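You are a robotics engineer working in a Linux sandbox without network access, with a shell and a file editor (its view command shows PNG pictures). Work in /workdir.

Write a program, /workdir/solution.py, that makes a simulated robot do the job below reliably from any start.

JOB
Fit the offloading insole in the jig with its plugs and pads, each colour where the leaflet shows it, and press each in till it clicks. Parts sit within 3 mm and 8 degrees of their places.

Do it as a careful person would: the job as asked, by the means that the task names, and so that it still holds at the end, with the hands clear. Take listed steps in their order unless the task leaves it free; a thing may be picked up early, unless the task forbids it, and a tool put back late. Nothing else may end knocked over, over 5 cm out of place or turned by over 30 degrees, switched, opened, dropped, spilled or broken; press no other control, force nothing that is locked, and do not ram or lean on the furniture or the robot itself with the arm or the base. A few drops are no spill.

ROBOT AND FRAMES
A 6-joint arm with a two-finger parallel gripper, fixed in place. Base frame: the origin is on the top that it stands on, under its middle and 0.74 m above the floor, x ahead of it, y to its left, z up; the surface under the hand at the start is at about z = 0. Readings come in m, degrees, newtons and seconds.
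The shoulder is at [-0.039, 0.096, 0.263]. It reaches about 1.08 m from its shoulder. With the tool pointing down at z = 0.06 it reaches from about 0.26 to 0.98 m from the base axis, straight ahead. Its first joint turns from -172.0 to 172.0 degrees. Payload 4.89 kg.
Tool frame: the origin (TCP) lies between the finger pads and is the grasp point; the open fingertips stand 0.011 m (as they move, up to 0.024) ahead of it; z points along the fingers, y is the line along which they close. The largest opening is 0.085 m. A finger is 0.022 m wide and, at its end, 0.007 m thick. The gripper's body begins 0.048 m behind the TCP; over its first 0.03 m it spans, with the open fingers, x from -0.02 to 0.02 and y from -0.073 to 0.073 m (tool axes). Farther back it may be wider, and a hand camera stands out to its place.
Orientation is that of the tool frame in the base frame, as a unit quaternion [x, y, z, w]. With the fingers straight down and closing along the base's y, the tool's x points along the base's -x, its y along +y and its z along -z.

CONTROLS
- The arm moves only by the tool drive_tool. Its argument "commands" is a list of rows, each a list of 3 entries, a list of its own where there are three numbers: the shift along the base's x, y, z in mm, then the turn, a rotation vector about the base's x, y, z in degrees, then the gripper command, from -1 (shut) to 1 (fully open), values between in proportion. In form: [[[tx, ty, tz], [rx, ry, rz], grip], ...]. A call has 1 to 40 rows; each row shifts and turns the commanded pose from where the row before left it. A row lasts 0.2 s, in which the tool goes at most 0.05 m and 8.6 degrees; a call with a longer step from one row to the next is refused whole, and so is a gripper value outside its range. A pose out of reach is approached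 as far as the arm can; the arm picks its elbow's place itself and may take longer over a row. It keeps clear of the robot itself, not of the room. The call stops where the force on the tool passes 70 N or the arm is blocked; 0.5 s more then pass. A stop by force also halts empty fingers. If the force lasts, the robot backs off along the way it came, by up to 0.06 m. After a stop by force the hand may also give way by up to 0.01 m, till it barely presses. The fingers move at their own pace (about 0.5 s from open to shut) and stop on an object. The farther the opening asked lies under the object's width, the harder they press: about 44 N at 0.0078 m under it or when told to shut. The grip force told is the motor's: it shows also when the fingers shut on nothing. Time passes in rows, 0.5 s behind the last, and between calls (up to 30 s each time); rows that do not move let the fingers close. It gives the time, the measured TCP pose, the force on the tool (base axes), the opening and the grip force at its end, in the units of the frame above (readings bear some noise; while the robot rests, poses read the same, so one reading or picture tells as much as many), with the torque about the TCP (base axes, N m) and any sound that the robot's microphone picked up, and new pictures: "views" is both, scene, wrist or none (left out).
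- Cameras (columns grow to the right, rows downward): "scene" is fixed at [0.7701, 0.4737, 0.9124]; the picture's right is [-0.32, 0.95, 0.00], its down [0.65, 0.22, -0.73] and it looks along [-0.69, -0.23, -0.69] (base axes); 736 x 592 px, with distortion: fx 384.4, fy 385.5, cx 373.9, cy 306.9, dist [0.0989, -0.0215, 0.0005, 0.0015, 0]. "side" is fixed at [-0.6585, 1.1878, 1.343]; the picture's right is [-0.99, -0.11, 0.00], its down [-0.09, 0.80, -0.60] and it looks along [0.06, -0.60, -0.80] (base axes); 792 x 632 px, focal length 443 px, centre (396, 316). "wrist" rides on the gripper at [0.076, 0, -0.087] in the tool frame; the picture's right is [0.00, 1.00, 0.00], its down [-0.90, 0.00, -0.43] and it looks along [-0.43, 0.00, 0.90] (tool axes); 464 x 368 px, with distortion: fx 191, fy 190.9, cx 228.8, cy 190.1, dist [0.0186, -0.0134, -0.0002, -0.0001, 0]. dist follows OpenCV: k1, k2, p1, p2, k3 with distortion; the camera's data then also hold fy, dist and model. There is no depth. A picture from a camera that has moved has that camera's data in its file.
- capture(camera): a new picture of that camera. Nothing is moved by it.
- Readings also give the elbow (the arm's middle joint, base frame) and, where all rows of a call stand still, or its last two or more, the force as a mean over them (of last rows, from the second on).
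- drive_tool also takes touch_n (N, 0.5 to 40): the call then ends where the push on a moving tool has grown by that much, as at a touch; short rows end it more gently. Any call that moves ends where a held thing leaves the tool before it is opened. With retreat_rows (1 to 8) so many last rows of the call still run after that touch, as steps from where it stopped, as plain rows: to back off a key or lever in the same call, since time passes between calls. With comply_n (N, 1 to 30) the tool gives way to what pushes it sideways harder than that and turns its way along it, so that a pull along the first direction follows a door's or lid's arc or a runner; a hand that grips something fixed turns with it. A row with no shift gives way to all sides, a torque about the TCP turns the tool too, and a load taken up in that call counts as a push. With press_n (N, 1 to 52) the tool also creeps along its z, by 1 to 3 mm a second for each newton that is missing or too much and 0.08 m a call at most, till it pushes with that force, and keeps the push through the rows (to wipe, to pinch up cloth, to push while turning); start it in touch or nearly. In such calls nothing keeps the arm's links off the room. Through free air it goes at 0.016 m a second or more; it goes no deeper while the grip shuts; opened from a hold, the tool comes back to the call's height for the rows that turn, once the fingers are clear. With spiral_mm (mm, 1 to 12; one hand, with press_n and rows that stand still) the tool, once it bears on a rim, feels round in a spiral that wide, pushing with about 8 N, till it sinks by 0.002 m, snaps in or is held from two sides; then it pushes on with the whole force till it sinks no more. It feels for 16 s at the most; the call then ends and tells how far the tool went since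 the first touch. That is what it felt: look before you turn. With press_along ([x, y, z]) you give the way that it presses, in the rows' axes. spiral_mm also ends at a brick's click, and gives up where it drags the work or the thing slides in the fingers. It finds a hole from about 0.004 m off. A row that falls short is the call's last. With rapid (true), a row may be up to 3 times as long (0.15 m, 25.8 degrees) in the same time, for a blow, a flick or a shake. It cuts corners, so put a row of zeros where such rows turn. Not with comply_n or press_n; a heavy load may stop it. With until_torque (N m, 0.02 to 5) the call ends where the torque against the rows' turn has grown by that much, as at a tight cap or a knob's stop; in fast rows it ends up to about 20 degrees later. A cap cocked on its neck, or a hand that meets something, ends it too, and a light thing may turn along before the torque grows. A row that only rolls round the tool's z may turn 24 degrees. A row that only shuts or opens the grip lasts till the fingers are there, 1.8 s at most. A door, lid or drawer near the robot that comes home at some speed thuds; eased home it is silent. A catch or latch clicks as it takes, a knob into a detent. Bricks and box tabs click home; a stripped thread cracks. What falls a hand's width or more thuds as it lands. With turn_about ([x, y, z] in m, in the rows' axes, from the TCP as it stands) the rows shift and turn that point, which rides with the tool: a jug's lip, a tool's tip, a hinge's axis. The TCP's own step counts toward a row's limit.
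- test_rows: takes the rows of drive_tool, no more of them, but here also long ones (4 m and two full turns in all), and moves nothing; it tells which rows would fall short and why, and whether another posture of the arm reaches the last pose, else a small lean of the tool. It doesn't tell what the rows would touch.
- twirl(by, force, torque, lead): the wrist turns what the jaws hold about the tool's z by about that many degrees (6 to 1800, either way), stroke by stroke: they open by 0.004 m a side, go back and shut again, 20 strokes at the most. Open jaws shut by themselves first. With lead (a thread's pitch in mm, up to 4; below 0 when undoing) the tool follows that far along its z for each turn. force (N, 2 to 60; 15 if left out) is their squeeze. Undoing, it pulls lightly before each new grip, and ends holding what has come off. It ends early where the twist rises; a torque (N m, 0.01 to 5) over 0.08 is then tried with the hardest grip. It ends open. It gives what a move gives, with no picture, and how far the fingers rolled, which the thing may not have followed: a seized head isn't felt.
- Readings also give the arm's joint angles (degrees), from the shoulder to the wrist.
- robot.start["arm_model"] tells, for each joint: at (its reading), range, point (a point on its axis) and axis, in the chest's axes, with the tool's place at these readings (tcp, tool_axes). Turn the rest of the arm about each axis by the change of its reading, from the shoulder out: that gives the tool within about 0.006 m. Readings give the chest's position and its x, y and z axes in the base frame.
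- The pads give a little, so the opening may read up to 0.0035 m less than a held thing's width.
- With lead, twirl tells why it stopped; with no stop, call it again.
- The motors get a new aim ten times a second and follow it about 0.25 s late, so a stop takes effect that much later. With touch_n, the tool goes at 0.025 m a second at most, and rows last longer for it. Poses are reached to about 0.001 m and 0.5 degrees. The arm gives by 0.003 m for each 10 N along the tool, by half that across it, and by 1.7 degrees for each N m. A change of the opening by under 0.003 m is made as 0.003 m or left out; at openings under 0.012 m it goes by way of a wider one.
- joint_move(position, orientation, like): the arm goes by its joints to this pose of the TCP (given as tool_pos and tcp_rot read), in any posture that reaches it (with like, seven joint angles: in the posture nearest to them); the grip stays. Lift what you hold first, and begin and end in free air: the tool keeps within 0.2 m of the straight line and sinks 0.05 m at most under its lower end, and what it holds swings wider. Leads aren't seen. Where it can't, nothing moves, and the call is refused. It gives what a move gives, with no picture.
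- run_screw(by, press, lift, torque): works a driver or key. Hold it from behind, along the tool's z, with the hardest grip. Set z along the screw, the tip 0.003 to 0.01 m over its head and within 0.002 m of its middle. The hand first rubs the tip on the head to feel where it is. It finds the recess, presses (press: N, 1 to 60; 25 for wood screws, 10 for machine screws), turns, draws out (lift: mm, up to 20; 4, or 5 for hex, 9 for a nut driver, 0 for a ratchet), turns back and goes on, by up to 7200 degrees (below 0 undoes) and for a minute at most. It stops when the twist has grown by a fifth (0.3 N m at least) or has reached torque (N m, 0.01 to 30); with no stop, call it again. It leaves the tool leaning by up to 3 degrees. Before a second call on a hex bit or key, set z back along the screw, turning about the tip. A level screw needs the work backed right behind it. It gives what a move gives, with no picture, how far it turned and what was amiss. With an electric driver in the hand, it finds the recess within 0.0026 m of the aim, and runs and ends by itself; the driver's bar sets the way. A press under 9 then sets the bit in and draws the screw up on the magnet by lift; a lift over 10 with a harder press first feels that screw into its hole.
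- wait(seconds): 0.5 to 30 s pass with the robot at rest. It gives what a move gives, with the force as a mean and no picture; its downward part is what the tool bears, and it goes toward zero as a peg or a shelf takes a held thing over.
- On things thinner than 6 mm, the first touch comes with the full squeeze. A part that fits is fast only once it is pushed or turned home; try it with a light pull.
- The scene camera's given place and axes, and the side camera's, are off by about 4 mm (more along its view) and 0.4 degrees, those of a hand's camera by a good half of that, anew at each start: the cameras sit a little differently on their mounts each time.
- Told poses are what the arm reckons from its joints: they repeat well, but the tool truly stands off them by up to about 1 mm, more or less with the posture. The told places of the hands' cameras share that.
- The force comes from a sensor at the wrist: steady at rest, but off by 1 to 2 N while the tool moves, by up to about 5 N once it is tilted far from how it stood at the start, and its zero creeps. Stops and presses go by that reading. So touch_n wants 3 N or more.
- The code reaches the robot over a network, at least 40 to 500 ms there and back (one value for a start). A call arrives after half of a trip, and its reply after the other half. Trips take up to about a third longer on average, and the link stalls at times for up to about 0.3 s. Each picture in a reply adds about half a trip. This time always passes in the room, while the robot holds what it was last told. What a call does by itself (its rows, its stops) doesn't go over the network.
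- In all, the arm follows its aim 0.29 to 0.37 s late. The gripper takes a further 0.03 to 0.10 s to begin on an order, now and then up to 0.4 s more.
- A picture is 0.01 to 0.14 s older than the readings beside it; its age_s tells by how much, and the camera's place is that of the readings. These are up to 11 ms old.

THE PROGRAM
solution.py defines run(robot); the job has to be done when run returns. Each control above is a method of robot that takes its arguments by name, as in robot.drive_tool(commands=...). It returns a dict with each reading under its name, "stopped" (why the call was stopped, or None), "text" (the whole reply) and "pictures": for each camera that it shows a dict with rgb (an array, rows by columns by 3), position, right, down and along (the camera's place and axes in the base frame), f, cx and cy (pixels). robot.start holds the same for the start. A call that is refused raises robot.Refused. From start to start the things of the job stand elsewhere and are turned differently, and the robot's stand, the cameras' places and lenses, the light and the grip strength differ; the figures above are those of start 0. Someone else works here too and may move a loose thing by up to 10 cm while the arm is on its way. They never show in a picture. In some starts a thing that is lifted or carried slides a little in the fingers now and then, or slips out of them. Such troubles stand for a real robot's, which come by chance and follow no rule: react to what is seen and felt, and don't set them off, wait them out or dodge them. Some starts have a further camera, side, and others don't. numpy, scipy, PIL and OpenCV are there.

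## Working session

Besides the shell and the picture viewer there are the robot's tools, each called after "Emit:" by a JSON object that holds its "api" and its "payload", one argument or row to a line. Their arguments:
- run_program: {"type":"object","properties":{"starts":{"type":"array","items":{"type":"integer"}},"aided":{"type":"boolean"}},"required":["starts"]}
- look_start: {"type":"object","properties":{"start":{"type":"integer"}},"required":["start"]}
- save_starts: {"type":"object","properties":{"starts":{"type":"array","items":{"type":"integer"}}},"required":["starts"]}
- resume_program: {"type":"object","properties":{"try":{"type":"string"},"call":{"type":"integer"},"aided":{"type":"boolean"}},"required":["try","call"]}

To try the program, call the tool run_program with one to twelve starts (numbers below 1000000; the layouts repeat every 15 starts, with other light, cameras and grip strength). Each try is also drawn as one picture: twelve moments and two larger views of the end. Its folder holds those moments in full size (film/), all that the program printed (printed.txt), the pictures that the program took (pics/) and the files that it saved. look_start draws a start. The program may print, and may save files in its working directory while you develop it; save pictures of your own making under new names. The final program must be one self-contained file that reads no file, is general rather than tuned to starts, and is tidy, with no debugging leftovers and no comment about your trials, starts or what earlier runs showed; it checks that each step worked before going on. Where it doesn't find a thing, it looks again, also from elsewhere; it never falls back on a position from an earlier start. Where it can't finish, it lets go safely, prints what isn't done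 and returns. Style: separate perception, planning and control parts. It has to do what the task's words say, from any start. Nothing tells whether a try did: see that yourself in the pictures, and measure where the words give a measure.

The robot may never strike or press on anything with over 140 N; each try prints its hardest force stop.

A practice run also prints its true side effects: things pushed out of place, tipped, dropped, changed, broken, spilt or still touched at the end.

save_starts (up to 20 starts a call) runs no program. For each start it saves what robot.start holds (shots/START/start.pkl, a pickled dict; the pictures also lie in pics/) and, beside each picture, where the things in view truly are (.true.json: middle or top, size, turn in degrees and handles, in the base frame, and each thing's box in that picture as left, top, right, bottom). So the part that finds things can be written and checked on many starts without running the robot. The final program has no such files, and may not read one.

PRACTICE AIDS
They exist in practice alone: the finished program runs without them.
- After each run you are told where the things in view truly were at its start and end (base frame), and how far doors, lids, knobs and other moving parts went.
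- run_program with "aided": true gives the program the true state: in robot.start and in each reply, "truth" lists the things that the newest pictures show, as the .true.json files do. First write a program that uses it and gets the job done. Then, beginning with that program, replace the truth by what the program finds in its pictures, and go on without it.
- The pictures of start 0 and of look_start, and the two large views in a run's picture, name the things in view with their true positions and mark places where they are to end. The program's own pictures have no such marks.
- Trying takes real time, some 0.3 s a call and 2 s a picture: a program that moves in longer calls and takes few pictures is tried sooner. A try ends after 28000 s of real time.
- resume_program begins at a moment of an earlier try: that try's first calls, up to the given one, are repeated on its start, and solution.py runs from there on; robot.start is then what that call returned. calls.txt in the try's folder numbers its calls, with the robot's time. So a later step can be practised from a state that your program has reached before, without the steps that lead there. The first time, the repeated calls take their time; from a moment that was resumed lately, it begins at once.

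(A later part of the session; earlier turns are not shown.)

```bash
cd /workdir && cat src/00_head.py src/10_kit.py src/20_see.py src/22_fit.py
```

```text
"""Fits the offloading insole with its plugs and pads, as its leaflet shows.

The file has four parts: geometry (what the hand and the kit look like), perception (where
things are in pictures), planning (grasps and clear paths) and control (the moves and the job).
Lengths are in metres and angles in degrees unless a name says otherwise.
"""
import contextlib
import functools
import itertools
from dataclasses import dataclass

import cv2
import numpy as np
from scipy import ndimage
from scipy.optimize import least_squares
from scipy.spatial import ConvexHull, cKDTree
from scipy.spatial.transform import Rotation

MM = 0.001
UP = np.array([0.0, 0.0, 1.0])


# ======================================================================================
# Geometry: poses
# ======================================================================================

def unit(v):
    v = np.asarray(v, float)
    return v / np.maximum(np.linalg.norm(v, axis=-1, keepdims=True), 1e-12)


def turn(axis, degrees):
    """Rotation matrix about an axis, given as a vector or as 'x', 'y' or 'z'."""
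    if isinstance(axis, str):
        axis = np.eye(3)["xyz".index(axis)]
    return cv2.Rodrigues(unit(axis) * np.radians(degrees))[0]


def rotvec(matrix):
    return Rotation.from_matrix(matrix).as_rotvec(degrees=True)


def from_rotvec(vector):
    return cv2.Rodrigues(np.radians(np.asarray(vector, float)))[0]


def wrap(degrees, period=360.0):
    return (degrees + period / 2) % period - period / 2


def angle_between(a, b):
    return np.degrees(np.arccos(np.clip(unit(a) @ unit(b), -1, 1)))


def shortest_turn(a, b):
    """The least rotation that takes direction a to direction b."""
    axis = np.cross(a, b)
    return turn(axis, angle_between(a, b)) if np.linalg.norm(axis) > 1e-9 else np.eye(3)


class Pose:
    """A rigid placement: rotation matrix R and position p."""

    def __init__(self, R=None, p=(0, 0, 0)):
        self.R = np.eye(3) if R is None else np.array(R, float)
        self.p = np.array(p, float)

    def __matmul__(self, other):
        return Pose(self.R @ other.R, self.R @ other.p + self.p)

    def __call__(self, points):
        return np.asarray(points, float) @ self.R.T + self.p

    def inv(self):
        return Pose(self.R.T, -self.R.T @ self.p)

    def shifted(self, shift):
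        return Pose(self.R, self.p + shift)

    def nudged(self, step):
        """Moved by step[:3] (mm) and turned in place by step[3:] (degrees), in the outer axes."""
        return Pose(from_rotvec(step[3:]) @ self.R, self.p + np.asarray(step[:3]) * MM)

    def step_from(self, other):
        """The step with which other.nudged gives this pose."""
        return np.r_[(self.p - other.p) / MM, rotvec(self.R @ other.R.T)]

    @property
    def yaw(self):
        return np.degrees(np.arctan2(self.R[1, 0] - self.R[0, 1], self.R[0, 0] + self.R[1, 1]))

    @property
    def tilt(self):
        return angle_between(self.R[:, 2], UP)


def level(position, yaw):
    return Pose(turn("z", yaw), position)


FINGERS_DOWN = np.diag([-1.0, 1.0, -1.0])


def hand_down(yaw):
    """Tool axes with the fingers down and the hand camera looking towards this bearing."""
    return turn("z", yaw) @ FINGERS_DOWN


# ======================================================================================
# Geometry: the hand and the kit
# ======================================================================================

MAX_OPENING, REST_OPENING = 0.085, 0.026
FINGER_WIDTH = 0.022
FINGER_THICKNESS = 0.007


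def fingertip_reach(opening):
    """How far the fingertips stand ahead of the TCP; they swing forward as the jaws close."""
    return float(np.interp(opening, [0, 0.014, 0.025, 0.04, 0.055, 0.07, 0.085],
                           [0.0236, 0.0238, 0.0235, 0.0222, 0.0196, 0.016, 0.0106]))


def hand_solids(opening):
    """Convex pieces (tool frame) that cover what the hand camera sees of the hand."""
    tip, half = fingertip_reach(opening), opening / 2
    solids = [np.array(list(itertools.product((-0.02, 0.03), (-0.09, 0.09), (-0.075, -0.05))))]
    for side in (-1, 1):
        for width, section in ((0.011, [(0, 0), (0.007, 0), (0, 0.04), (0.014, 0.04), (0.014, 0.012)]),
                               (0.015, [(0.002, 0.03), (0.018, 0.028), (0.045, 0.06), (0, 0.085), (0.055, 0.085)])):
            solids.append(np.array([[x, side * (half + y), tip - z] for x in (-width, width) for y, z in section]))
    return solids


def rounded_outline(circles, corners, grow=0.0):
    """Anticlockwise convex outline round regular polygons, each given as (x, y, radius) in mm."""
    a = np.arange(corners) * 2 * np.pi / corners
    points = np.vstack([np.c_[x + (r + grow) * np.cos(a), y + (r + grow) * np.sin(a)] for x, y, r in circles])
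    return points[ConvexHull(points).vertices] * MM


def at_height(outline, z):
    return np.c_[outline, np.full(len(outline), z)]


class Shape:
    """A convex part: a lead-in chamfer, an upright wall, and on top a narrow bevel or a crown.

    Its frame lies in the middle of its underside and has the insole's axes when it is fitted.
    """

    LEAD_IN, WALL_TOP, BEVEL = 1 * MM, 10 * MM, 0.5 * MM
    WAIST = (LEAD_IN + WALL_TOP) / 2

    def __init__(self, circles, corners, crown=0, symmetry=1):
        self.middle = rounded_outline(circles, corners).mean(axis=0)
        ring = lambda grow: rounded_outline(circles, corners, grow / MM / np.cos(np.pi / corners)) - self.middle
        self.outline, self.pocket = ring(0), ring(0.4 * MM)
        layers = [(ring(-self.LEAD_IN), 0), (self.outline, self.LEAD_IN), (self.outline, self.WALL_TOP)]
        if crown:
            layers += [(self.outline * np.cos(a), self.WALL_TOP + crown * MM * np.sin(a))
                       for a in np.radians([24, 46, 68, 86])]
        else:
            layers += [(ring(-self.BEVEL), self.WALL_TOP + self.BEVEL)]
        self.points = np.vstack([at_height(*layer) for layer in layers])
        self.flat_top = not crown
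        self.height = self.points[:, 2].max()
        self.centre = np.array([0, 0, self.WAIST])
        self.radius = np.linalg.norm(self.outline, axis=1).max()
        moments = cv2.moments(np.float32(self.outline / MM))
        self.area = moments["m00"] * MM * MM
        self.centroid = np.array([moments["m10"], moments["m01"], 0]) / moments["m00"] * MM
        self.symmetry = symmetry
        self.long_axis = unit([*np.subtract(circles[-1], circles[0])[:2], 0]) if crown else np.array([1.0, 0, 0])

    def equivalents(self):
        """The turns about its axis after which the part looks the same."""
        return [Pose(turn("z", 360 * k / self.symmetry)) for k in range(self.symmetry)]

    def half_turned(self, pose, axis):
        R, pivot = pose.R @ turn(axis, 180), self.centre + self.centroid
        return Pose(R, pose(pivot) - R @ pivot)

    def overturned(self, pose):
        """The pose with the wall in the same place, but top and underside swapped."""
        return self.half_turned(pose, self.long_axis)


HEXAGON = Shape([(0, 0, 8.08)], 6, symmetry=6)
HEEL = Shape([(-108, 0, 18)], 24, symmetry=12)
ARCH = Shape([(-54, 12, 7), (-16, 14, 12)], 12, crown=7)
WEDGE = Shape([(-62, -20, 9.5), (-6, -27, 6.5)], 12, crown=3)
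DOME = Shape([(12, -3, 7), (29, 0, 14)], 12, crown=5)
TOE_BAR = Shape([(98, 2, 7.5), (84, -22, 6)], 12, crown=3)

SHAPE_OF = {"red": HEXAGON, "yellow": HEXAGON, "blue": HEXAGON, "pink": HEEL,
            "purple": WEDGE, "green": ARCH, "orange": TOE_BAR, "teal": DOME}

# Colours as log(red / green), log(blue / green) and brightness, all relative to the insole's.
TINTS = {"red": (0.78, -0.01, 0.9), "yellow": (0.09, -0.75, 1.0), "blue": (-0.39, 0.43, 0.85),
         "pink": (0.34, 0.17, 1.0), "purple": (0.2, 0.51, 0.95), "green": (-0.51, -0.43, 0.8),
         "orange": (0.4, -0.62, 1.05), "teal": (-0.74, 0.09, 0.85),
         "wood": (0.13, -0.23, 0.97), "insole": (0.0, 0.0, 1.0), "table": (-0.05, 0.07, 1.0),
         "jig": (-0.1, 0.2, 0.65)}


@dataclass(eq=False)
class Socket:
    """A pocket of the insole. The insole's frame lies on its top, with x towards the toes."""
    name: str
    shape: Shape
    place: np.ndarray

    @property
    def rim(self):
        return self.shape.pocket + self.place

    def mouth(self, insole):
        return insole @ Pose(p=[*self.place, 0])

    def middle(self, insole):
        return self.mouth(insole)(self.shape.centroid)


SOCKETS = [Socket(name, HEXAGON, np.array(place) * MM) for name, place in (
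    ("big toe", (116, 26)), ("first ball", (63, 36)), ("second ball", (66, 18)),
    ("third ball", (64, 0)), ("fourth ball", (58, -17.5)), ("fifth ball", (50, -35)))]
SOCKETS += [Socket(name, shape, shape.middle) for name, shape in (
    ("heel", HEEL), ("side wedge", WEDGE), ("arch", ARCH), ("toe bar", TOE_BAR), ("forefoot dome", DOME))]

INSOLE_EDGE = MM * np.array([
    (141.73, 21.49), (137.79, 30.37), (132.73, 36.73), (124.83, 42.64), (116.75, 45.74),
    (108.03, 47.00), (84.54, 49.14), (65.00, 51.03), (52.74, 51.77), (43.49, 50.57), (31.45, 48.24),
    (4.25, 41.75), (-19.28, 36.42), (-33.52, 34.49), (-43.00, 34.05), (-56.24, 34.24), (-81.98, 35.60),
    (-107.50, 36.83), (-115.26, 35.53), (-124.08, 32.14), (-132.02, 26.02), (-137.04, 19.77),
    (-141.60, 9.84), (-142.81, -1.25), (-141.55, -9.27), (-138.12, -18.06), (-132.44, -25.69),
    (-124.37, -31.96), (-115.05, -35.72), (-99.99, -37.42), (-60.02, -40.55), (-26.03, -43.28),
    (-2.00, -45.98), (29.99, -49.37), (55.50, -51.97), (68.50, -49.75), (74.85, -47.15),
    (80.95, -44.42), (110.65, -27.00), (128.62, -16.19), (133.00, -12.50), (139.20, -3.72),
    (142.00, 3.75), (142.97, 13.25)])
JIG = np.array([[-0.163, -0.07], [0.163, -0.07], [0.163, 0.078], [-0.163, 0.078]])
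BOARD_TOP, JIG_TOP, INSOLE_TOP = 0.008, 0.011, 0.023
POCKET_DEPTH = 0.009

# The leaflet's frame lies on the table under the middle of its lower edge, with y to its back.
LEAFLET_WIDTH, LEAFLET_DEPTH, LEAFLET_HEIGHT = 0.42, 0.2, 0.265
SHEET = Pose(turn("x", 60))
PLAN_ORIGIN, PLAN_SCALE = np.array([0.136, 0.0517, 0]), 0.427
STEP_ORDER = ("red", "yellow", "blue", "pink", "purple", "green", "orange", "teal")

# ======================================================================================
# Perception: pictures and colours
# ======================================================================================

def raster(low, high, cell, z=0.0):
    """A level grid of points, rows along y and columns along x."""
    x, y = np.meshgrid(np.arange(low[0], high[0], cell), np.arange(low[1], high[1], cell))
    return np.stack([x, y, np.full_like(x, z)], -1)


def paint(canvas, polygon, low, cell, value):
    """Fills a polygon, given in metres, on the image of a raster."""
    cv2.fillPoly(canvas, [np.round((polygon[:, :2] - low) / cell * 16).astype(np.int32)], value, shift=4)


class View:
    """One picture with its camera; for the hand camera also the tool's pose and opening."""

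    def __init__(self, picture):
        self.rgb = np.asarray(picture["rgb"], np.float32)
        axes = np.array([picture["right"], picture["down"], picture["along"]]).T
        self.told = Pose(Rotation.from_matrix(axes).as_matrix(), picture["position"])
        self.camera = self.told
        self.focal = np.array([picture["f"], picture.get("fy", picture["f"])])
        self.centre = np.array([picture["cx"], picture["cy"]])
        self.dist = np.array(picture.get("dist", [0] * 5), float)
        self.size = np.array(self.rgb.shape[1::-1])
        self.tool = None
        self.opening = None
        self.labels = None

    def project(self, points, camera=None):
        """Pixels of points; those behind the camera or far off its axis land far outside."""
        camera = camera or self.camera
        q = (np.asarray(points, float) - camera.p) @ camera.R
        xy = q[..., :2] / np.maximum(q[..., 2:], 1e-4)
        x, y = xy[..., 0], xy[..., 1]
        k1, k2, p1, p2, k3 = self.dist
        r2 = np.minimum(x * x + y * y, 2.5)
        scale = 1 + r2 * (k1 + r2 * (k2 + r2 * k3))
        skew = 2 * (p1 * np.clip(y, -2, 2) + p2 * np.clip(x, -2, 2))
        return np.stack([x * (scale + skew) + p2 * r2, y * (scale + skew) + p1 * r2], -1) * self.focal + self.centre

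    def rays(self, pixels):
        K = np.array([[self.focal[0], 0, self.centre[0]], [0, self.focal[1], self.centre[1]], [0, 0, 1]])
        xy = cv2.undistortPoints(np.array(pixels, float).reshape(-1, 1, 2), K, self.dist).reshape(-1, 2)
        return unit(np.c_[xy, np.ones(len(xy))]) @ self.camera.R.T

    def on_plane(self, pixels, plane):
        """Where the pixels' rays meet the xy plane of a pose, or a level plane at a height."""
        plane = plane if isinstance(plane, Pose) else Pose(p=[0, 0, plane])
        rays, normal = self.rays(pixels), plane.R[:, 2]
        return self.camera.p + rays * ((plane.p - self.camera.p) @ normal / (rays @ normal))[:, None]

    def inside(self, pixels, margin=2):
        return ((pixels >= margin) & (pixels <= self.size - 1 - margin)).all(axis=-1)

    def sample(self, pixels, image=None, method=cv2.INTER_CUBIC):
        image = self.rgb if image is None else image
        grid = np.clip(np.atleast_2d(pixels), -9, 9999).astype(np.float32)
        values = cv2.remap(image, grid if grid.ndim == 3 else grid[None], None, method,
                           borderMode=cv2.BORDER_REPLICATE)
        return values if grid.ndim == 3 else values[0]

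    def fill(self, solids, grow=0):
        """Mask of the pixels covered by convex solids, each given by its corners."""
        mask = np.zeros(self.rgb.shape[:2], np.uint8)
        for corners in solids:
            ahead = corners[(corners - self.camera.p) @ self.camera.R[:, 2] > 0.005]
            if len(ahead) > 2:
                hull = cv2.convexHull(np.clip(self.project(ahead), -5000, 5000).astype(np.float32))
                cv2.fillConvexPoly(mask, np.round(hull * 16).astype(np.int32), 1, shift=4)
        return cv2.dilate(mask, np.ones((2 * grow + 1,) * 2, np.uint8))

    def hand_mask(self, grow=3):
        if self.tool is None:
            return self.fill([])
        return self.fill([self.tool(solid) for solid in hand_solids(self.opening)], grow)

    def look_up(self, points, image, method=cv2.INTER_NEAREST):
        """An image's values where points appear, and whether each is in sight beside the hand."""
        pixels = self.project(points)
        in_sight = self.inside(pixels) & (self.sample(pixels, self.hand_mask(), cv2.INTER_NEAREST) == 0)
        return self.sample(pixels, image, method), in_sight


class Palette:
    """Names each pixel's colour, in any shade, given what the insole looks like in this light."""

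    NAMES = [*TINTS, "dark"]

    def __init__(self, white):
        self.white = np.asarray(white, float)
        samples, names = [], []
        for index, (name, (red, blue, brightness)) in enumerate(TINTS.items()):
            for shade in np.geomspace(0.1, 1.45 if name in SHAPE_OF else 1.9, 110):
                for depth in (0.88, 1.0, 1.12):
                    depth *= 1 + 0.12 * max(0.0, -np.log(shade))
                    tint = np.exp(depth * np.array([red, 0, blue]))
                    samples.append(np.minimum(self.white * tint / tint.max() * brightness * shade, 255))
                    names.append(index)
        cells = np.stack(np.meshgrid(*[np.arange(2.0, 256, 4)] * 3, indexing="ij"), -1).reshape(-1, 3)
        table = np.array(names, np.uint8)[cKDTree(self._hue_space(np.array(samples))).query(self._hue_space(cells))[1]]
        table[cells.max(axis=1) < 30] = self.index("dark")
        table[cells.min(axis=1) > 240] = self.index("table")
        self.table = table.reshape(64, 64, 64)

    @staticmethod
    def _hue_space(rgb):
        logs = np.log(rgb + 8)
        grey = logs.mean(axis=-1, keepdims=True)
        return logs - 0.6 * grey

    def index(self, name):
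        return self.NAMES.index(name)

    def label(self, view):
        if view.labels is None:
            cells = np.clip(cv2.GaussianBlur(view.rgb, (0, 0), 0.7), 0, 255).astype(np.uint8) >> 2
            view.labels = self.table[cells[..., 0], cells[..., 1], cells[..., 2]]
        return view.labels

    def mask(self, view, colour):
        mask = (self.label(view) == self.index(colour)).astype(np.uint8)
        return cv2.morphologyEx(mask, cv2.MORPH_OPEN, np.ones((3, 3), np.uint8))

# ======================================================================================
# Perception: outlines and pose fitting
# ======================================================================================

@dataclass
class Blob:
    """A connected patch of one colour."""
    view: View
    colour: str
    pixel: np.ndarray
    area: float
    hull: np.ndarray


def find_blobs(view, palette, colour, hidden=None, least=10):
    mask = palette.mask(view, colour)
    if hidden is not None:
        mask[hidden > 0] = 0
    count, regions, stats, centres = cv2.connectedComponentsWithStats(mask)
    blobs = []
    for k in range(1, count):
        if stats[k, cv2.CC_STAT_AREA] >= least:
            hull = cv2.convexHull(np.argwhere(regions == k)[:, ::-1].astype(np.float32))[:, 0]
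            blobs.append(Blob(view, colour, centres[k], float(stats[k, cv2.CC_STAT_AREA]), hull))
    return blobs


def along_polygon(polygon, spacing):
    """Evenly spaced points round an anticlockwise polygon, and their outward normals."""
    closed = np.vstack([polygon, polygon[:1]])
    run = np.r_[0, np.cumsum(np.linalg.norm(np.diff(closed, axis=0), axis=1))]
    at = np.linspace(0, run[-1], max(12, int(run[-1] / spacing)), endpoint=False)
    point = lambda s: np.c_[np.interp(s % run[-1], run, closed[:, 0]), np.interp(s % run[-1], run, closed[:, 1])]
    tangent = unit(point(at + 1.5 * spacing) - point(at - 1.5 * spacing))
    return point(at), np.c_[tangent[:, 1], -tangent[:, 0]]


class Outline:
    """A blob's border to a fraction of a pixel, with the uncertainty of each point.

    Colour bleeds into shadows, so the whole border may lie up to some pixels too far out.
    """

    def __init__(self, blob, hidden=None, bleed=1.2):
        self.view = view = blob.view
        self.blob, self.bleed = blob, bleed
        points, normals = along_polygon(blob.hull, 1.3)
        points = points + 0.5 * normals
        for _ in range(2):
            offset, sigma = self._cross(points, normals)
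            points = points + offset[:, None] * normals
        keep = (sigma < 1.0) & view.inside(points, 4)
        if hidden is not None:
            keep &= view.sample(points, hidden, cv2.INTER_NEAREST) == 0
        self.points, self.sigma = points[keep], sigma[keep]

    def _cross(self, points, normals):
        """Where the part's colour is half mixed with what lies behind, whatever the shading."""
        steps = np.arange(-3.0, 3.01, 0.25)
        profile = self.view.sample(points[:, None] + steps[None, :, None] * normals[:, None])
        inner, outer = profile[:, 2:6].mean(axis=1), profile[:, -4:].mean(axis=1)
        spread = 9 * np.eye(3) + 0.04 * inner[:, :, None] * inner[:, None] + 0.005 * outer[:, :, None] * outer[:, None]
        weights = np.linalg.solve(spread, (outer - inner)[..., None])[..., 0]
        contrast = np.maximum((weights * (outer - inner)).sum(axis=1), 1e-6)
        mix = np.einsum("nsc,nc->ns", profile - inner[:, None], weights) / contrast[:, None] - 0.5
        rises = (mix[:, :-1] <= 0) & (mix[:, 1:] > 0)
        k, rows = np.argmin(np.where(rises, np.abs(steps[:-1] + 0.125), 9), axis=1), np.arange(len(points))
        offset = steps[k] - 0.25 * mix[rows, k] / np.maximum(mix[rows, k + 1] - mix[rows, k], 1e-6)
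        found = rises[rows, k] & (np.abs(offset) < 2)
        return np.where(found, offset, 0), np.where(found, np.hypot(0.12, 1.2 / np.sqrt(contrast)), 9)

    def errors(self, shape, pose):
        """Distances (in sigmas) of the border from the shape's silhouette, and their gradient."""
        corners = pose(shape.points)
        pixels = self.view.project(corners)
        first = cv2.convexHull(pixels.astype(np.float32), returnPoints=False)[:, 0]
        second = np.roll(first, -1)
        edge = pixels[second] - pixels[first]
        length = np.maximum(np.hypot(edge[:, 0], edge[:, 1]), 1e-6)
        normal = np.c_[edge[:, 1], -edge[:, 0]] / length[:, None]
        beyond = self.points @ normal.T - (pixels[first] * normal).sum(axis=1)
        k = np.argmax(beyond, axis=1)
        share = np.clip(((self.points - pixels[first[k]]) * edge[k]).sum(axis=1) / length[k] ** 2, 0, 1)[:, None]
        places = corners[first[k]] * (1 - share) + corners[second[k]] * share
        slope = pixel_slope(self.view, places, normal[k], pose.p)
        beyond = beyond[np.arange(len(k)), k]
        swelling = np.clip(np.median(beyond), -self.bleed / 4, self.bleed) if len(k) else 0.0
        return (beyond - swelling) / self.sigma, slope / self.sigma[:, None]


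def pixel_slope(view, places, normals, pivot):
    """Pixels that points move along image normals for each mm and degree of a step about a pivot."""
    q = (places - view.camera.p) @ view.camera.R
    scaled = normals * view.focal / q[:, 2:]
    pull = np.c_[scaled, -(scaled * q[:, :2]).sum(axis=1) / q[:, 2]] @ view.camera.R.T
    return np.c_[pull * MM, np.radians(np.cross(places - pivot, pull))]


def belief(sigmas, axes=None):
    """Information matrix for a pose known to these mm and degrees along and about some axes."""
    frame = np.kron(np.eye(2), np.eye(3) if axes is None else axes)
    return frame @ np.diag(1.0 / np.square(sigmas)) @ frame.T


@dataclass
class Fit:
    pose: Pose
    misfit: float
    information: np.ndarray


def fit_pose(errors, start, prior, rounds=12, expected=None):
    """Robust Gauss-Newton fit of a pose, held near the expected one by the prior information."""
    pose, expected = start, expected or start
    for k in range(rounds):
        error, slope = errors(pose)
        scale = max(1.5, 1.5 * np.median(np.abs(error))) if len(error) else 1.0
        weight = 0.25 / (1 + (error / scale) ** 2) / (scale / 1.5) ** 2
        information = (slope.T * weight) @ slope
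        step = np.linalg.solve(information + prior + 1e-3 * np.eye(6),
                               slope.T @ (weight * error) - prior @ pose.step_from(expected))
        pose = pose.nudged(step / max(1.0, np.abs(step[:3]).max() / 8, np.abs(step[3:]).max() / 15))
        if np.abs(step).max() < 0.02:
            break
    misfit = float(np.mean(np.log1p((error / 1.5) ** 2))) if len(error) else 9.0
    return Fit(pose, misfit, information)


def fit_shape(shape, outlines, start, prior, rounds=12, expected=None):
    def errors(pose):
        each = [outline.errors(shape, pose) for outline in outlines]
        return np.concatenate([e for e, _ in each]), np.vstack([s for _, s in each])
    return fit_pose(errors, start, prior, rounds, expected)
```

```bash
cd /workdir && cat src/24_insole.py src/26_leaflet.py src/28_parts.py
```

```text
# ======================================================================================
# Perception: the insole and the hand camera's mount
# ======================================================================================

def search_insole(view, around=(0.25, 0.0), reach=0.9, cell=4 * MM):
    """The best match of the insole on its jig anywhere round a point: its score and its pose."""
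    grid = raster(np.subtract(around, reach), np.add(around, reach), cell, INSOLE_TOP)
    shade, in_sight = view.look_up(grid, np.log(cv2.GaussianBlur(view.rgb[..., 0], (0, 0), 0.6) + 10), cv2.INTER_LINEAR)
    if not in_sight.any():
        return 0.0, Pose()
    shade = cv2.GaussianBlur(np.where(in_sight, shade - np.median(shade[in_sight]), 0), (0, 0), 0.7)
    half = int(0.2 / cell)
    fine = np.zeros((8 * half + 1,) * 2, np.float32)
    for polygon, value in [(JIG * [1.06, 1.15], 3), (JIG, 2), (INSOLE_EDGE, 3)] + [(s.rim, 1.2) for s in SOCKETS]:
        paint(fine, polygon, -half * cell, cell / 4, value)
    area, pattern = (cv2.GaussianBlur(layer, (0, 0), 3)[::4, ::4] for layer in (np.float32(fine > 0), fine))
    pattern = pattern - area * pattern.sum() / area.sum()
    best = (0.0, Pose())
    for yaw in range(0, 360, 5):
        spin = cv2.getRotationMatrix2D((half, half), -yaw, 1)
        weights, template = (cv2.warpAffine(layer, spin, area.shape) for layer in (area, pattern))
        total, squares = (cv2.filter2D(layer, -1, weights) for layer in (shade, shade * shade))
        spread = np.maximum(squares - total * total / area.sum(), 0) + 0.01 * area.sum()
        score = cv2.filter2D(shade, -1, template) / np.sqrt(spread * (pattern * pattern).sum())
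        at = np.unravel_index(score.argmax(), score.shape)
        if score[at] > best[0]:
            best = (float(score[at]), level(grid[at], yaw))
    return best


def edge_samples(polygon, spacing):
    """Points on the sides of a polygon in the insole's top, clear of its corners, and their tangents."""
    points, tangents = [], []
    for a, b in zip(polygon, np.roll(polygon, -1, axis=0)):
        length = np.linalg.norm(b - a)
        count = max(1, int((length - 2 * MM) / spacing))
        for t in (np.arange(count) - (count - 1) / 2) * spacing / length + 0.5:
            points.append(a + (b - a) * t)
            tangents.append((b - a) / length)
    return at_height(np.array(points), 0), at_height(np.array(tangents), 0)


def fit_insole(view, guess, sigmas, empty=SOCKETS, hidden=None, reaches=(5, 2.5, 1.5)):
    """Fits the insole's edge and the rims of its empty pockets; also tells the share that matched."""
    samples = [edge_samples(INSOLE_EDGE[::-1], 2.5 * MM)] + [edge_samples(s.rim, 1.5 * MM) for s in empty]
    points, tangents = (np.vstack(column) for column in zip(*samples))
    grey = view.rgb @ np.array([0.15, 0.25, 0.6], np.float32)
    fit = Fit(guess, 9.0, np.zeros((6, 6)))
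    for reach in reaches:
        pixels = view.project(fit.pose(points))
        along = unit(view.project(fit.pose(points + 0.1 * MM * tangents)) - pixels)
        normals = np.c_[-along[:, 1], along[:, 0]]
        offset, found = nearest_rise(view, grey, pixels, normals, reach)
        visible = view.inside(pixels, 4)
        if hidden is not None:
            visible &= view.sample(pixels, hidden, cv2.INTER_NEAREST) == 0
        use = found & visible
        if use.sum() < 25:
            return fit, 0.0
        edges = (pixels + offset[:, None] * normals)[use]

        def errors(pose):
            places = pose(points[use])
            return (((edges - view.project(places)) * normals[use]).sum(axis=1) / 0.15,
                    pixel_slope(view, places, normals[use], pose.p) / 0.15)
        fit = fit_pose(errors, fit.pose, belief(sigmas), 6, guess)
    return fit, float((np.abs(errors(fit.pose)[0]) < 4).sum() / visible.sum())


def nearest_rise(view, grey, pixels, normals, reach):
    """Offsets along the normals to the nearest strong step from dark to light."""
    steps = np.arange(-reach - 0.75, reach + 0.76, 0.25)
    profile = view.sample(pixels[:, None] + steps[None, :, None] * normals[:, None], grey)
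    rise, at, rows = profile[:, 4:] - profile[:, :-4], steps[2:-2], np.arange(len(pixels))
    peak = (rise[:, 1:-1] >= rise[:, :-2]) & (rise[:, 1:-1] > rise[:, 2:])
    k = 1 + np.argmax(peak * rise[:, 1:-1] * np.exp(-0.5 * (at[1:-1] / reach) ** 2), axis=1)
    before, top, after = rise[rows, k - 1], rise[rows, k], rise[rows, k + 1]
    offset = at[k] + 0.25 * np.clip((before - after) / (2 * (before - 2 * top + after) - 1e-6), -1, 1)
    return offset, peak[rows, k - 1] & (top > 6)


def calibrate(views, fits, insole):
    """The hand camera's offset from its told pose, and the insole's pose, from several sightings."""
    seen = [view.camera.inv() @ fit.pose for view, fit in zip(views, fits)]
    wobble = np.diag(np.square([0.12, 0.12, 0.12, 0.03, 0.03, 0.03]))
    roots = [np.linalg.cholesky(np.linalg.inv(np.linalg.inv(fit.information + 1e-3 * np.eye(6)) + wobble)).T
             for fit in fits]
    flat = level([*insole.p[:2], INSOLE_TOP], insole.yaw)

    def residuals(x):
        offset, pose = Pose().nudged(x[:6]), flat.nudged(x[6:])
        gaps = [root @ (view.told @ offset @ relative).step_from(pose)
                for view, relative, root in zip(views, seen, roots)]
        return np.concatenate(gaps + [x / [3, 3, 3, 0.3, 0.3, 0.3, 50, 50, 0.5, 0.1, 0.1, 20]])
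    x = least_squares(residuals, np.zeros(12), loss="soft_l1", f_scale=2.0).x
    return Pose().nudged(x[:6]), flat.nudged(x[6:])


def insole_colour(views, insole):
    """The insole's colour in this light, from pixels that are not overexposed where there are any."""
    spots = insole(MM * np.array([(x, y, 0) for x, y in (
        (-134, 0), (-108, 27), (-108, -27), (-80, 0), (-76, 20), (-50, -2), (-30, -5), (0, -12), (0, 22),
        (20, 30), (20, -30), (42, 28), (85, 30), (88, 15), (115, 0), (130, 10), (72, -34))]))
    samples = [view.look_up(spots, cv2.blur(view.rgb, (3, 3))) for view in views]
    colours = np.vstack([values[in_sight] for values, in_sight in samples])
    usable = colours[colours.max(axis=1) <= max(246, np.percentile(colours.max(axis=1), 15))]
    return np.median(usable / usable[:, 1:2], axis=0) * np.median(colours[:, 1])


# ======================================================================================
# Perception: the leaflet
# ======================================================================================

def on_plan(place):
    """Where the leaflet's view from above shows a place of the insole, in the leaflet's frame."""
    return SHEET(PLAN_ORIGIN + PLAN_SCALE * np.array([place[0], place[1], 0]))


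def leaflet_solid(leaflet):
    top = SHEET([0, LEAFLET_HEIGHT / SHEET.R[2, 1], 0])
    side = [(0, 0), (LEAFLET_DEPTH, 0), (top[1], top[2]), (LEAFLET_DEPTH, top[2])]
    return leaflet([(x, y, z) for x in (-LEAFLET_WIDTH / 2, LEAFLET_WIDTH / 2) for y, z in side])


def locate_leaflet(view, palette, guess):
    """The leaflet's pose from the coloured pads in its view from above, or None."""
    marks = []
    for socket in SOCKETS:
        if socket.shape is not HEXAGON:
            colour = next(name for name, shape in SHAPE_OF.items() if shape is socket.shape)
            spot = on_plan(socket.place + socket.shape.centroid[:2])
            blobs = find_blobs(view, palette, colour, view.hand_mask())
            if blobs:
                marks.append((spot, view.on_plane([blob.pixel for blob in blobs], spot[2])))
    if len(marks) < 4:
        return None
    spots = np.array([spot for spot, _ in marks])
    best, least = None, 2 * MM
    for anchor in marks[0][1]:
        pose = Pose(guess.R, anchor - guess.R @ spots[0])
        seen = np.array([min(places, key=lambda p: np.linalg.norm(p - pose(spot))) for spot, places in marks])
        for use in itertools.combinations(range(len(marks)), 4):
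            model, image = spots[list(use)], seen[list(use)]
            spin = np.vdot((model - model.mean(axis=0))[:, :2] @ [1, 1j], (image - image.mean(axis=0))[:, :2] @ [1, 1j])
            R = turn("z", np.angle(spin, deg=True))
            pose = Pose(R, image.mean(axis=0) - R @ model.mean(axis=0))
            gap = np.linalg.norm(pose(model) - image, axis=1).max()
            if gap < least and np.linalg.norm(pose.p - guess.p) < 0.12 and abs(wrap(pose.yaw - guess.yaw)) < 9:
                best, least = pose, gap
    return best


def read_colours(view, palette, leaflet):
    """The colour that the leaflet shows in each socket, or None if one of them is unclear."""
    colours = {}
    for socket in SOCKETS:
        choices = [name for name, shape in SHAPE_OF.items() if shape is socket.shape]
        if len(choices) > 1:
            pixel = view.project(leaflet(on_plan(socket.place)))
            tint = np.log((view.sample(pixel, cv2.GaussianBlur(view.rgb, (0, 0), 0.8))[0] + 2) / palette.white)
            gap = {name: np.linalg.norm(tint[[0, 2]] - tint[1] - TINTS[name][:2]) for name in choices}
            choices.sort(key=gap.get)
            if gap[choices[0]] > 0.75 * gap[choices[1]]:
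                return None
        colours[socket] = choices[0]
    return colours


# ======================================================================================
# Perception: loose parts
# ======================================================================================

LYING_HEIGHT = 0.013


@dataclass(eq=False)
class Sighting:
    """A patch that may be a loose part; doubt grows as its size departs from the part's."""
    colour: str
    position: np.ndarray
    doubt: float = 0.0
    blob: Blob = None


def well_seen(view, points):
    """Whether points appear clear of the hand, near enough and steeply enough to tell a part."""
    sight = points - view.camera.p
    distance = np.linalg.norm(sight, axis=-1)
    return view.look_up(points, view.rgb)[1] & (distance < 0.5) & (-sight[..., 2] > 0.6 * distance)


def sight_parts(view, palette, hidden):
    sightings = []
    for colour, shape in SHAPE_OF.items():
        for blob in find_blobs(view, palette, colour, hidden):
            position = view.on_plane([blob.pixel], LYING_HEIGHT)[0]
            sight = position - view.camera.p
            facing = unit(sight) @ view.camera.R[:, 2]
            size = blob.area * (sight @ sight) * facing ** 3 / view.focal.prod() / shape.area
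            span = np.linalg.norm(view.on_plane(blob.hull, LYING_HEIGHT) - position, axis=1).max()
            if 0.25 < size < 2.4 and span < 1.5 * shape.radius + 5 * MM and well_seen(view, position[None])[0]:
                sightings.append(Sighting(colour, position, abs(np.log(size)), blob))
    return sightings


def triangulate(blobs):
    """The point nearest to the lines of sight of some blobs."""
    weight, pull = 1e-3 * np.outer(UP, UP), 1e-3 * LYING_HEIGHT * UP
    for blob in blobs:
        ray = blob.view.rays([blob.pixel])[0]
        across = np.eye(3) - np.outer(ray, ray)
        weight, pull = weight + across, pull + across @ blob.view.camera.p
    return np.linalg.solve(weight, pull)


def resting_ways(shape):
    """Rough attitudes, each with its turn about the vertical left open: upright first."""
    bearings = np.arange(0, 360 / shape.symmetry, 30 if shape.flat_top else 90)
    tilts = (35, 90) if shape.flat_top else (30, 90, 155)
    ways = [np.eye(3)] + [turn("x", tilt) @ turn("z", b) for tilt in tilts for b in bearings]
    if shape.flat_top:
        return ways
    return [way @ shortest_turn(shape.long_axis, [1, 0, 0]) for way in ways + [turn("x", 180)]]


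def fit_part(shape, outlines):
    """The pose that explains a part's outlines best, however it lies, and its mismatch."""
    middle = triangulate([outline.blob for outline in outlines])
    free = belief([30, 30, 30, 60, 60, 60])

    def posed(R):
        return Pose(R, middle - R @ (shape.centroid + [0, 0, shape.height / 2]))

    def roughness(pose):
        return sum(np.abs(outline.errors(shape, pose)[0] * outline.sigma).mean() for outline in outlines)

    starts = [min((posed(turn("z", yaw + half) @ way) for yaw in range(0, 180, 20)), key=roughness)
              for way in resting_ways(shape) for half in (0, 180)]
    fits = sorted((fit_shape(shape, outlines, start, free, 8) for start in starts), key=lambda fit: fit.misfit)
    poses = [fit_shape(shape, outlines, fit.pose, free, 20).pose for fit in fits[:4]]
    pose = min(poses, key=lambda pose: mismatch(shape, outlines, pose))
    axes = [shape.long_axis] + ([] if shape.flat_top else [UP, np.cross(UP, shape.long_axis)])
    poses = [pose] + [fit_shape(shape, outlines, shape.half_turned(pose, axis), free, 20).pose for axis in axes]
    pose = min(poses, key=lambda pose: mismatch(shape, outlines, pose))
    if shape.flat_top and pose.tilt > 90:
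        pose = shape.overturned(pose)
    if pose.tilt < 45 and np.ptp(pose(at_height(shape.outline, 0))[:, 2]) < 0.6 * BOARD_TOP:
        pose = settle(shape, outlines, pose)
    return pose, mismatch(shape, outlines, pose)


def nearest_floor(height):
    return min((0, BOARD_TOP, JIG_TOP, INSOLE_TOP), key=lambda floor: abs(floor - height))


def mismatch(shape, outlines, pose):
    """How badly a pose suits the outlines, each allowed a small shift, and the surface below."""
    leeway = belief([0.5, 0.5, 0.5, 0.1, 0.1, 0.1])
    misfit = np.mean([fit_shape(shape, [outline], pose, leeway, 4).misfit for outline in outlines])
    lowest = pose(shape.points)[:, 2].min()
    return misfit + min(0.15 * ((lowest - nearest_floor(lowest)) / MM) ** 2, 0.6) + 0.05 * (pose.tilt > 120)


def settle(shape, outlines, pose):
    """Refits a part that lies flat, drawn towards the height of the nearest surface."""
    floor = nearest_floor(pose.p[2])
    pose = fit_shape(shape, outlines, level([*pose.p[:2], floor], pose.yaw), belief([30, 30, 30, 0.01, 0.01, 60])).pose
    return level(pose.p + UP * np.clip(floor - pose.p[2], -MM, MM) / 2, pose.yaw)


def right_way_up(shape, pose, outline):
    """Evidence (above 0: for) that a flat-topped part has its ends as in the pose and not swapped.

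    The underside's chamfer is twice as wide as the top's bevel, which shows in the shading
    across each edge that faces the camera.
    """
    view = outline.view
    pose = fit_shape(shape, [outline], pose, belief([1, 1, 1, 1, 1, 2])).pose
    steps = np.arange(-2.5, 12, 0.5)
    profiles = []
    for (a, b), (z, end) in itertools.product(zip(shape.outline, np.roll(shape.outline, -1, axis=0)),
                                              ((shape.WALL_TOP, 1), (shape.LEAD_IN, -1))):
        rim = at_height(np.linspace(a, b, 12)[2:-2], z)
        outward = np.r_[unit([b[1] - a[1], a[0] - b[0]]), 0]
        if unit(view.camera.p - pose(rim[4])) @ pose.R @ unit(outward + end * UP) < 0.45:
            continue
        pixels = view.project(pose(rim))
        along = unit(pixels[-1] - pixels[0])
        across = (view.project(pose(rim + (end * UP - outward) * MM)) - pixels).mean(axis=0)
        across -= (across @ along) * along
        widths = np.linalg.norm(across) / MM * np.array([shape.BEVEL, shape.LEAD_IN])[::end]
        if widths.max() > 2.5:
            at = steps[steps < widths.max() + 3]
            profile = view.sample(pixels[:, None] + at[:, None] * unit(across)).mean(axis=0)
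            profiles.append((at, profile, widths))
    if not profiles:
        return 0.0
    errors = np.array([[[band_error(at, profile, width, blur) for width in widths]
                        for at, profile, widths in profiles] for blur in (0.6, 0.8, 1.05, 1.35)])
    kept, swapped = errors.sum(axis=1).min(axis=0) + 10 * len(profiles)
    return float(np.log(swapped / kept))


def band_error(at, profile, width, blur):
    """What is left of a profile after fitting a blurred band of this width between two surfaces."""
    errors = []
    for shift in (-0.4, -0.2, 0, 0.2, 0.4):
        edges = [0.5 + 0.5 * np.tanh(0.85 * (at - shift - place) / blur) for place in (0, width)]
        terms = np.stack([np.ones_like(at), at, *edges], axis=1)
        errors.append(np.square(profile - terms @ np.linalg.lstsq(terms, profile, rcond=None)[0]).sum())
    return min(errors)


def rim_mask(view, insole):
    """The pixels on or next to the insole's edge and the rims of its pockets."""
    mask = view.fill([])
    for polygon in [INSOLE_EDGE] + [socket.rim for socket in SOCKETS]:
        cv2.polylines(mask, [np.int32(np.round(view.project(insole(at_height(polygon, 0)))))], True, 1, 4)
    return mask


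def fit_held(view, shape, hold, clutter=0):
    """A held part's pose in the tool's frame from its outline, or None if it isn't about as expected."""
    hidden, expected = view.hand_mask(1) | clutter, view.tool @ hold
    prior = belief([1.2, 0.5, 0.2, 0.2, 0.4, 2.5], view.tool.R)
    best, most = None, 5
    for shift in (0, -1.5 * MM, 1.5 * MM):
        pose, matched = expected.shifted(shift * view.tool.R[:, 0]), 0
        for _ in range(3):
            hull = cv2.convexHull(np.float32(view.project(pose(shape.points))))[:, 0]
            outline = Outline(Blob(view, "", hull.mean(axis=0), 0.0, hull), hidden, bleed=0)
            if len(outline.points) <= 5:
                break
            pose = fit_shape(shape, [outline], pose, prior, 8, expected).pose
            error, slope = outline.errors(shape, pose)
            endways = np.abs(slope[:, :3] @ view.tool.R[:, 0]) > np.abs(slope[:, :3] @ view.tool.R[:, 1]) / 2
            matched = np.sum(endways & (np.abs(error * outline.sigma) < 0.6))
        if matched > most:
            best, most = view.tool.inv() @ pose, matched + 2
    return best


class Terrain:
    """The heights round a part: table, boards, the jig and other parts, but not the part itself."""

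    REACH, CELL, CLUTTER = 0.09, 1 * MM, 0.04

    def __init__(self, target, others, palette, insole, centre):
        view = target.blob.view
        self.low = centre[:2] - self.REACH
        grid = raster(self.low, centre[:2] + self.REACH, self.CELL, BOARD_TOP)
        labels, known = view.look_up(grid, palette.label(view))
        bare = labels == palette.index("table")
        known &= bare | (labels == palette.index("wood"))
        known &= view.look_up(grid, view.fill([view.on_plane(target.blob.hull, LYING_HEIGHT)], 2))[0] == 0
        known = ndimage.binary_erosion(known & bare) | ndimage.binary_erosion(known & ~bare)
        nearest = ndimage.distance_transform_edt(~known, return_distances=False, return_indices=True)
        heights = np.float32(np.where(bare[tuple(nearest)], 0, BOARD_TOP))
        paint(heights, insole(at_height(JIG, 0)), self.low, self.CELL, JIG_TOP)
        paint(heights, insole(at_height(INSOLE_EDGE * [1.06, 1.15], 0)), self.low, self.CELL, INSOLE_TOP)
        for blob in (other.blob for other in others if other.blob):
            paint(heights, blob.view.on_plane(blob.hull, LYING_HEIGHT), self.low, self.CELL, self.CLUTTER)
        self.heights = cv2.dilate(heights, cv2.getStructuringElement(cv2.MORPH_ELLIPSE, (5, 5)))

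    def under(self, points):
        cells = np.clip(np.round((points[..., :2] - self.low) / self.CELL).astype(int), 0, min(self.heights.shape) - 1)
        return self.heights[cells[..., 1], cells[..., 0]]


@dataclass
class Part:
    """A loose part as measured from close by."""
    colour: str
    shape: Shape
    pose: Pose
    terrain: Terrain
    way_up_known: bool

    @property
    def position(self):
        return self.pose(self.shape.centre)

    @property
    def upright(self):
        return self.way_up_known and self.pose.tilt < 1


def free_spots(view, palette, insole):
    """Points with bare table or bare board all round them, where a part can be put down."""
    disc = raster([-0.05, -0.05], [0.051, 0.051], 0.01)
    disc = disc[np.linalg.norm(disc, axis=-1) < 0.052]
    places = [(x, 0.14, 0, "table") for x in (-0.1, -0.05, 0, 0.05, 0.1)]
    places += [(side * x, y, BOARD_TOP, "wood") for side in (-1, 1) for x in (0.25, 0.31, 0.37)
               for y in (-0.04, 0.01, 0.06, 0.11)]
    spots = []
    for x, y, z, surface in places:
        spot = insole([x, y, z - INSOLE_TOP])
        labels, in_sight = view.look_up(spot + disc, palette.label(view))
        if in_sight.all() and np.mean(labels == palette.index(surface)) > 0.85:
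            spots.append(spot)
    return spots


def find_heaps(view, palette, insole):
    """Posts (x, y, radius, height) that cover the cloth lying behind the boards."""
    cell = 0.01
    grid = insole(raster([-0.7, 0.2], [0.7, 0.5], cell, 0.01))
    cloth = view.look_up(grid, palette.mask(view, "blue"))[0] & well_seen(view, grid)
    cloth = ndimage.binary_opening(ndimage.binary_closing(cloth, np.ones((3, 3))), np.ones((4, 4)))
    heights = np.minimum(0.02 + 1.5 * cell * ndimage.distance_transform_edt(cloth), 0.11)
    posts = np.dstack([grid[..., :2], np.full(cloth.shape, cell), heights])
    return posts[::2, ::2][cloth[::2, ::2]]
```

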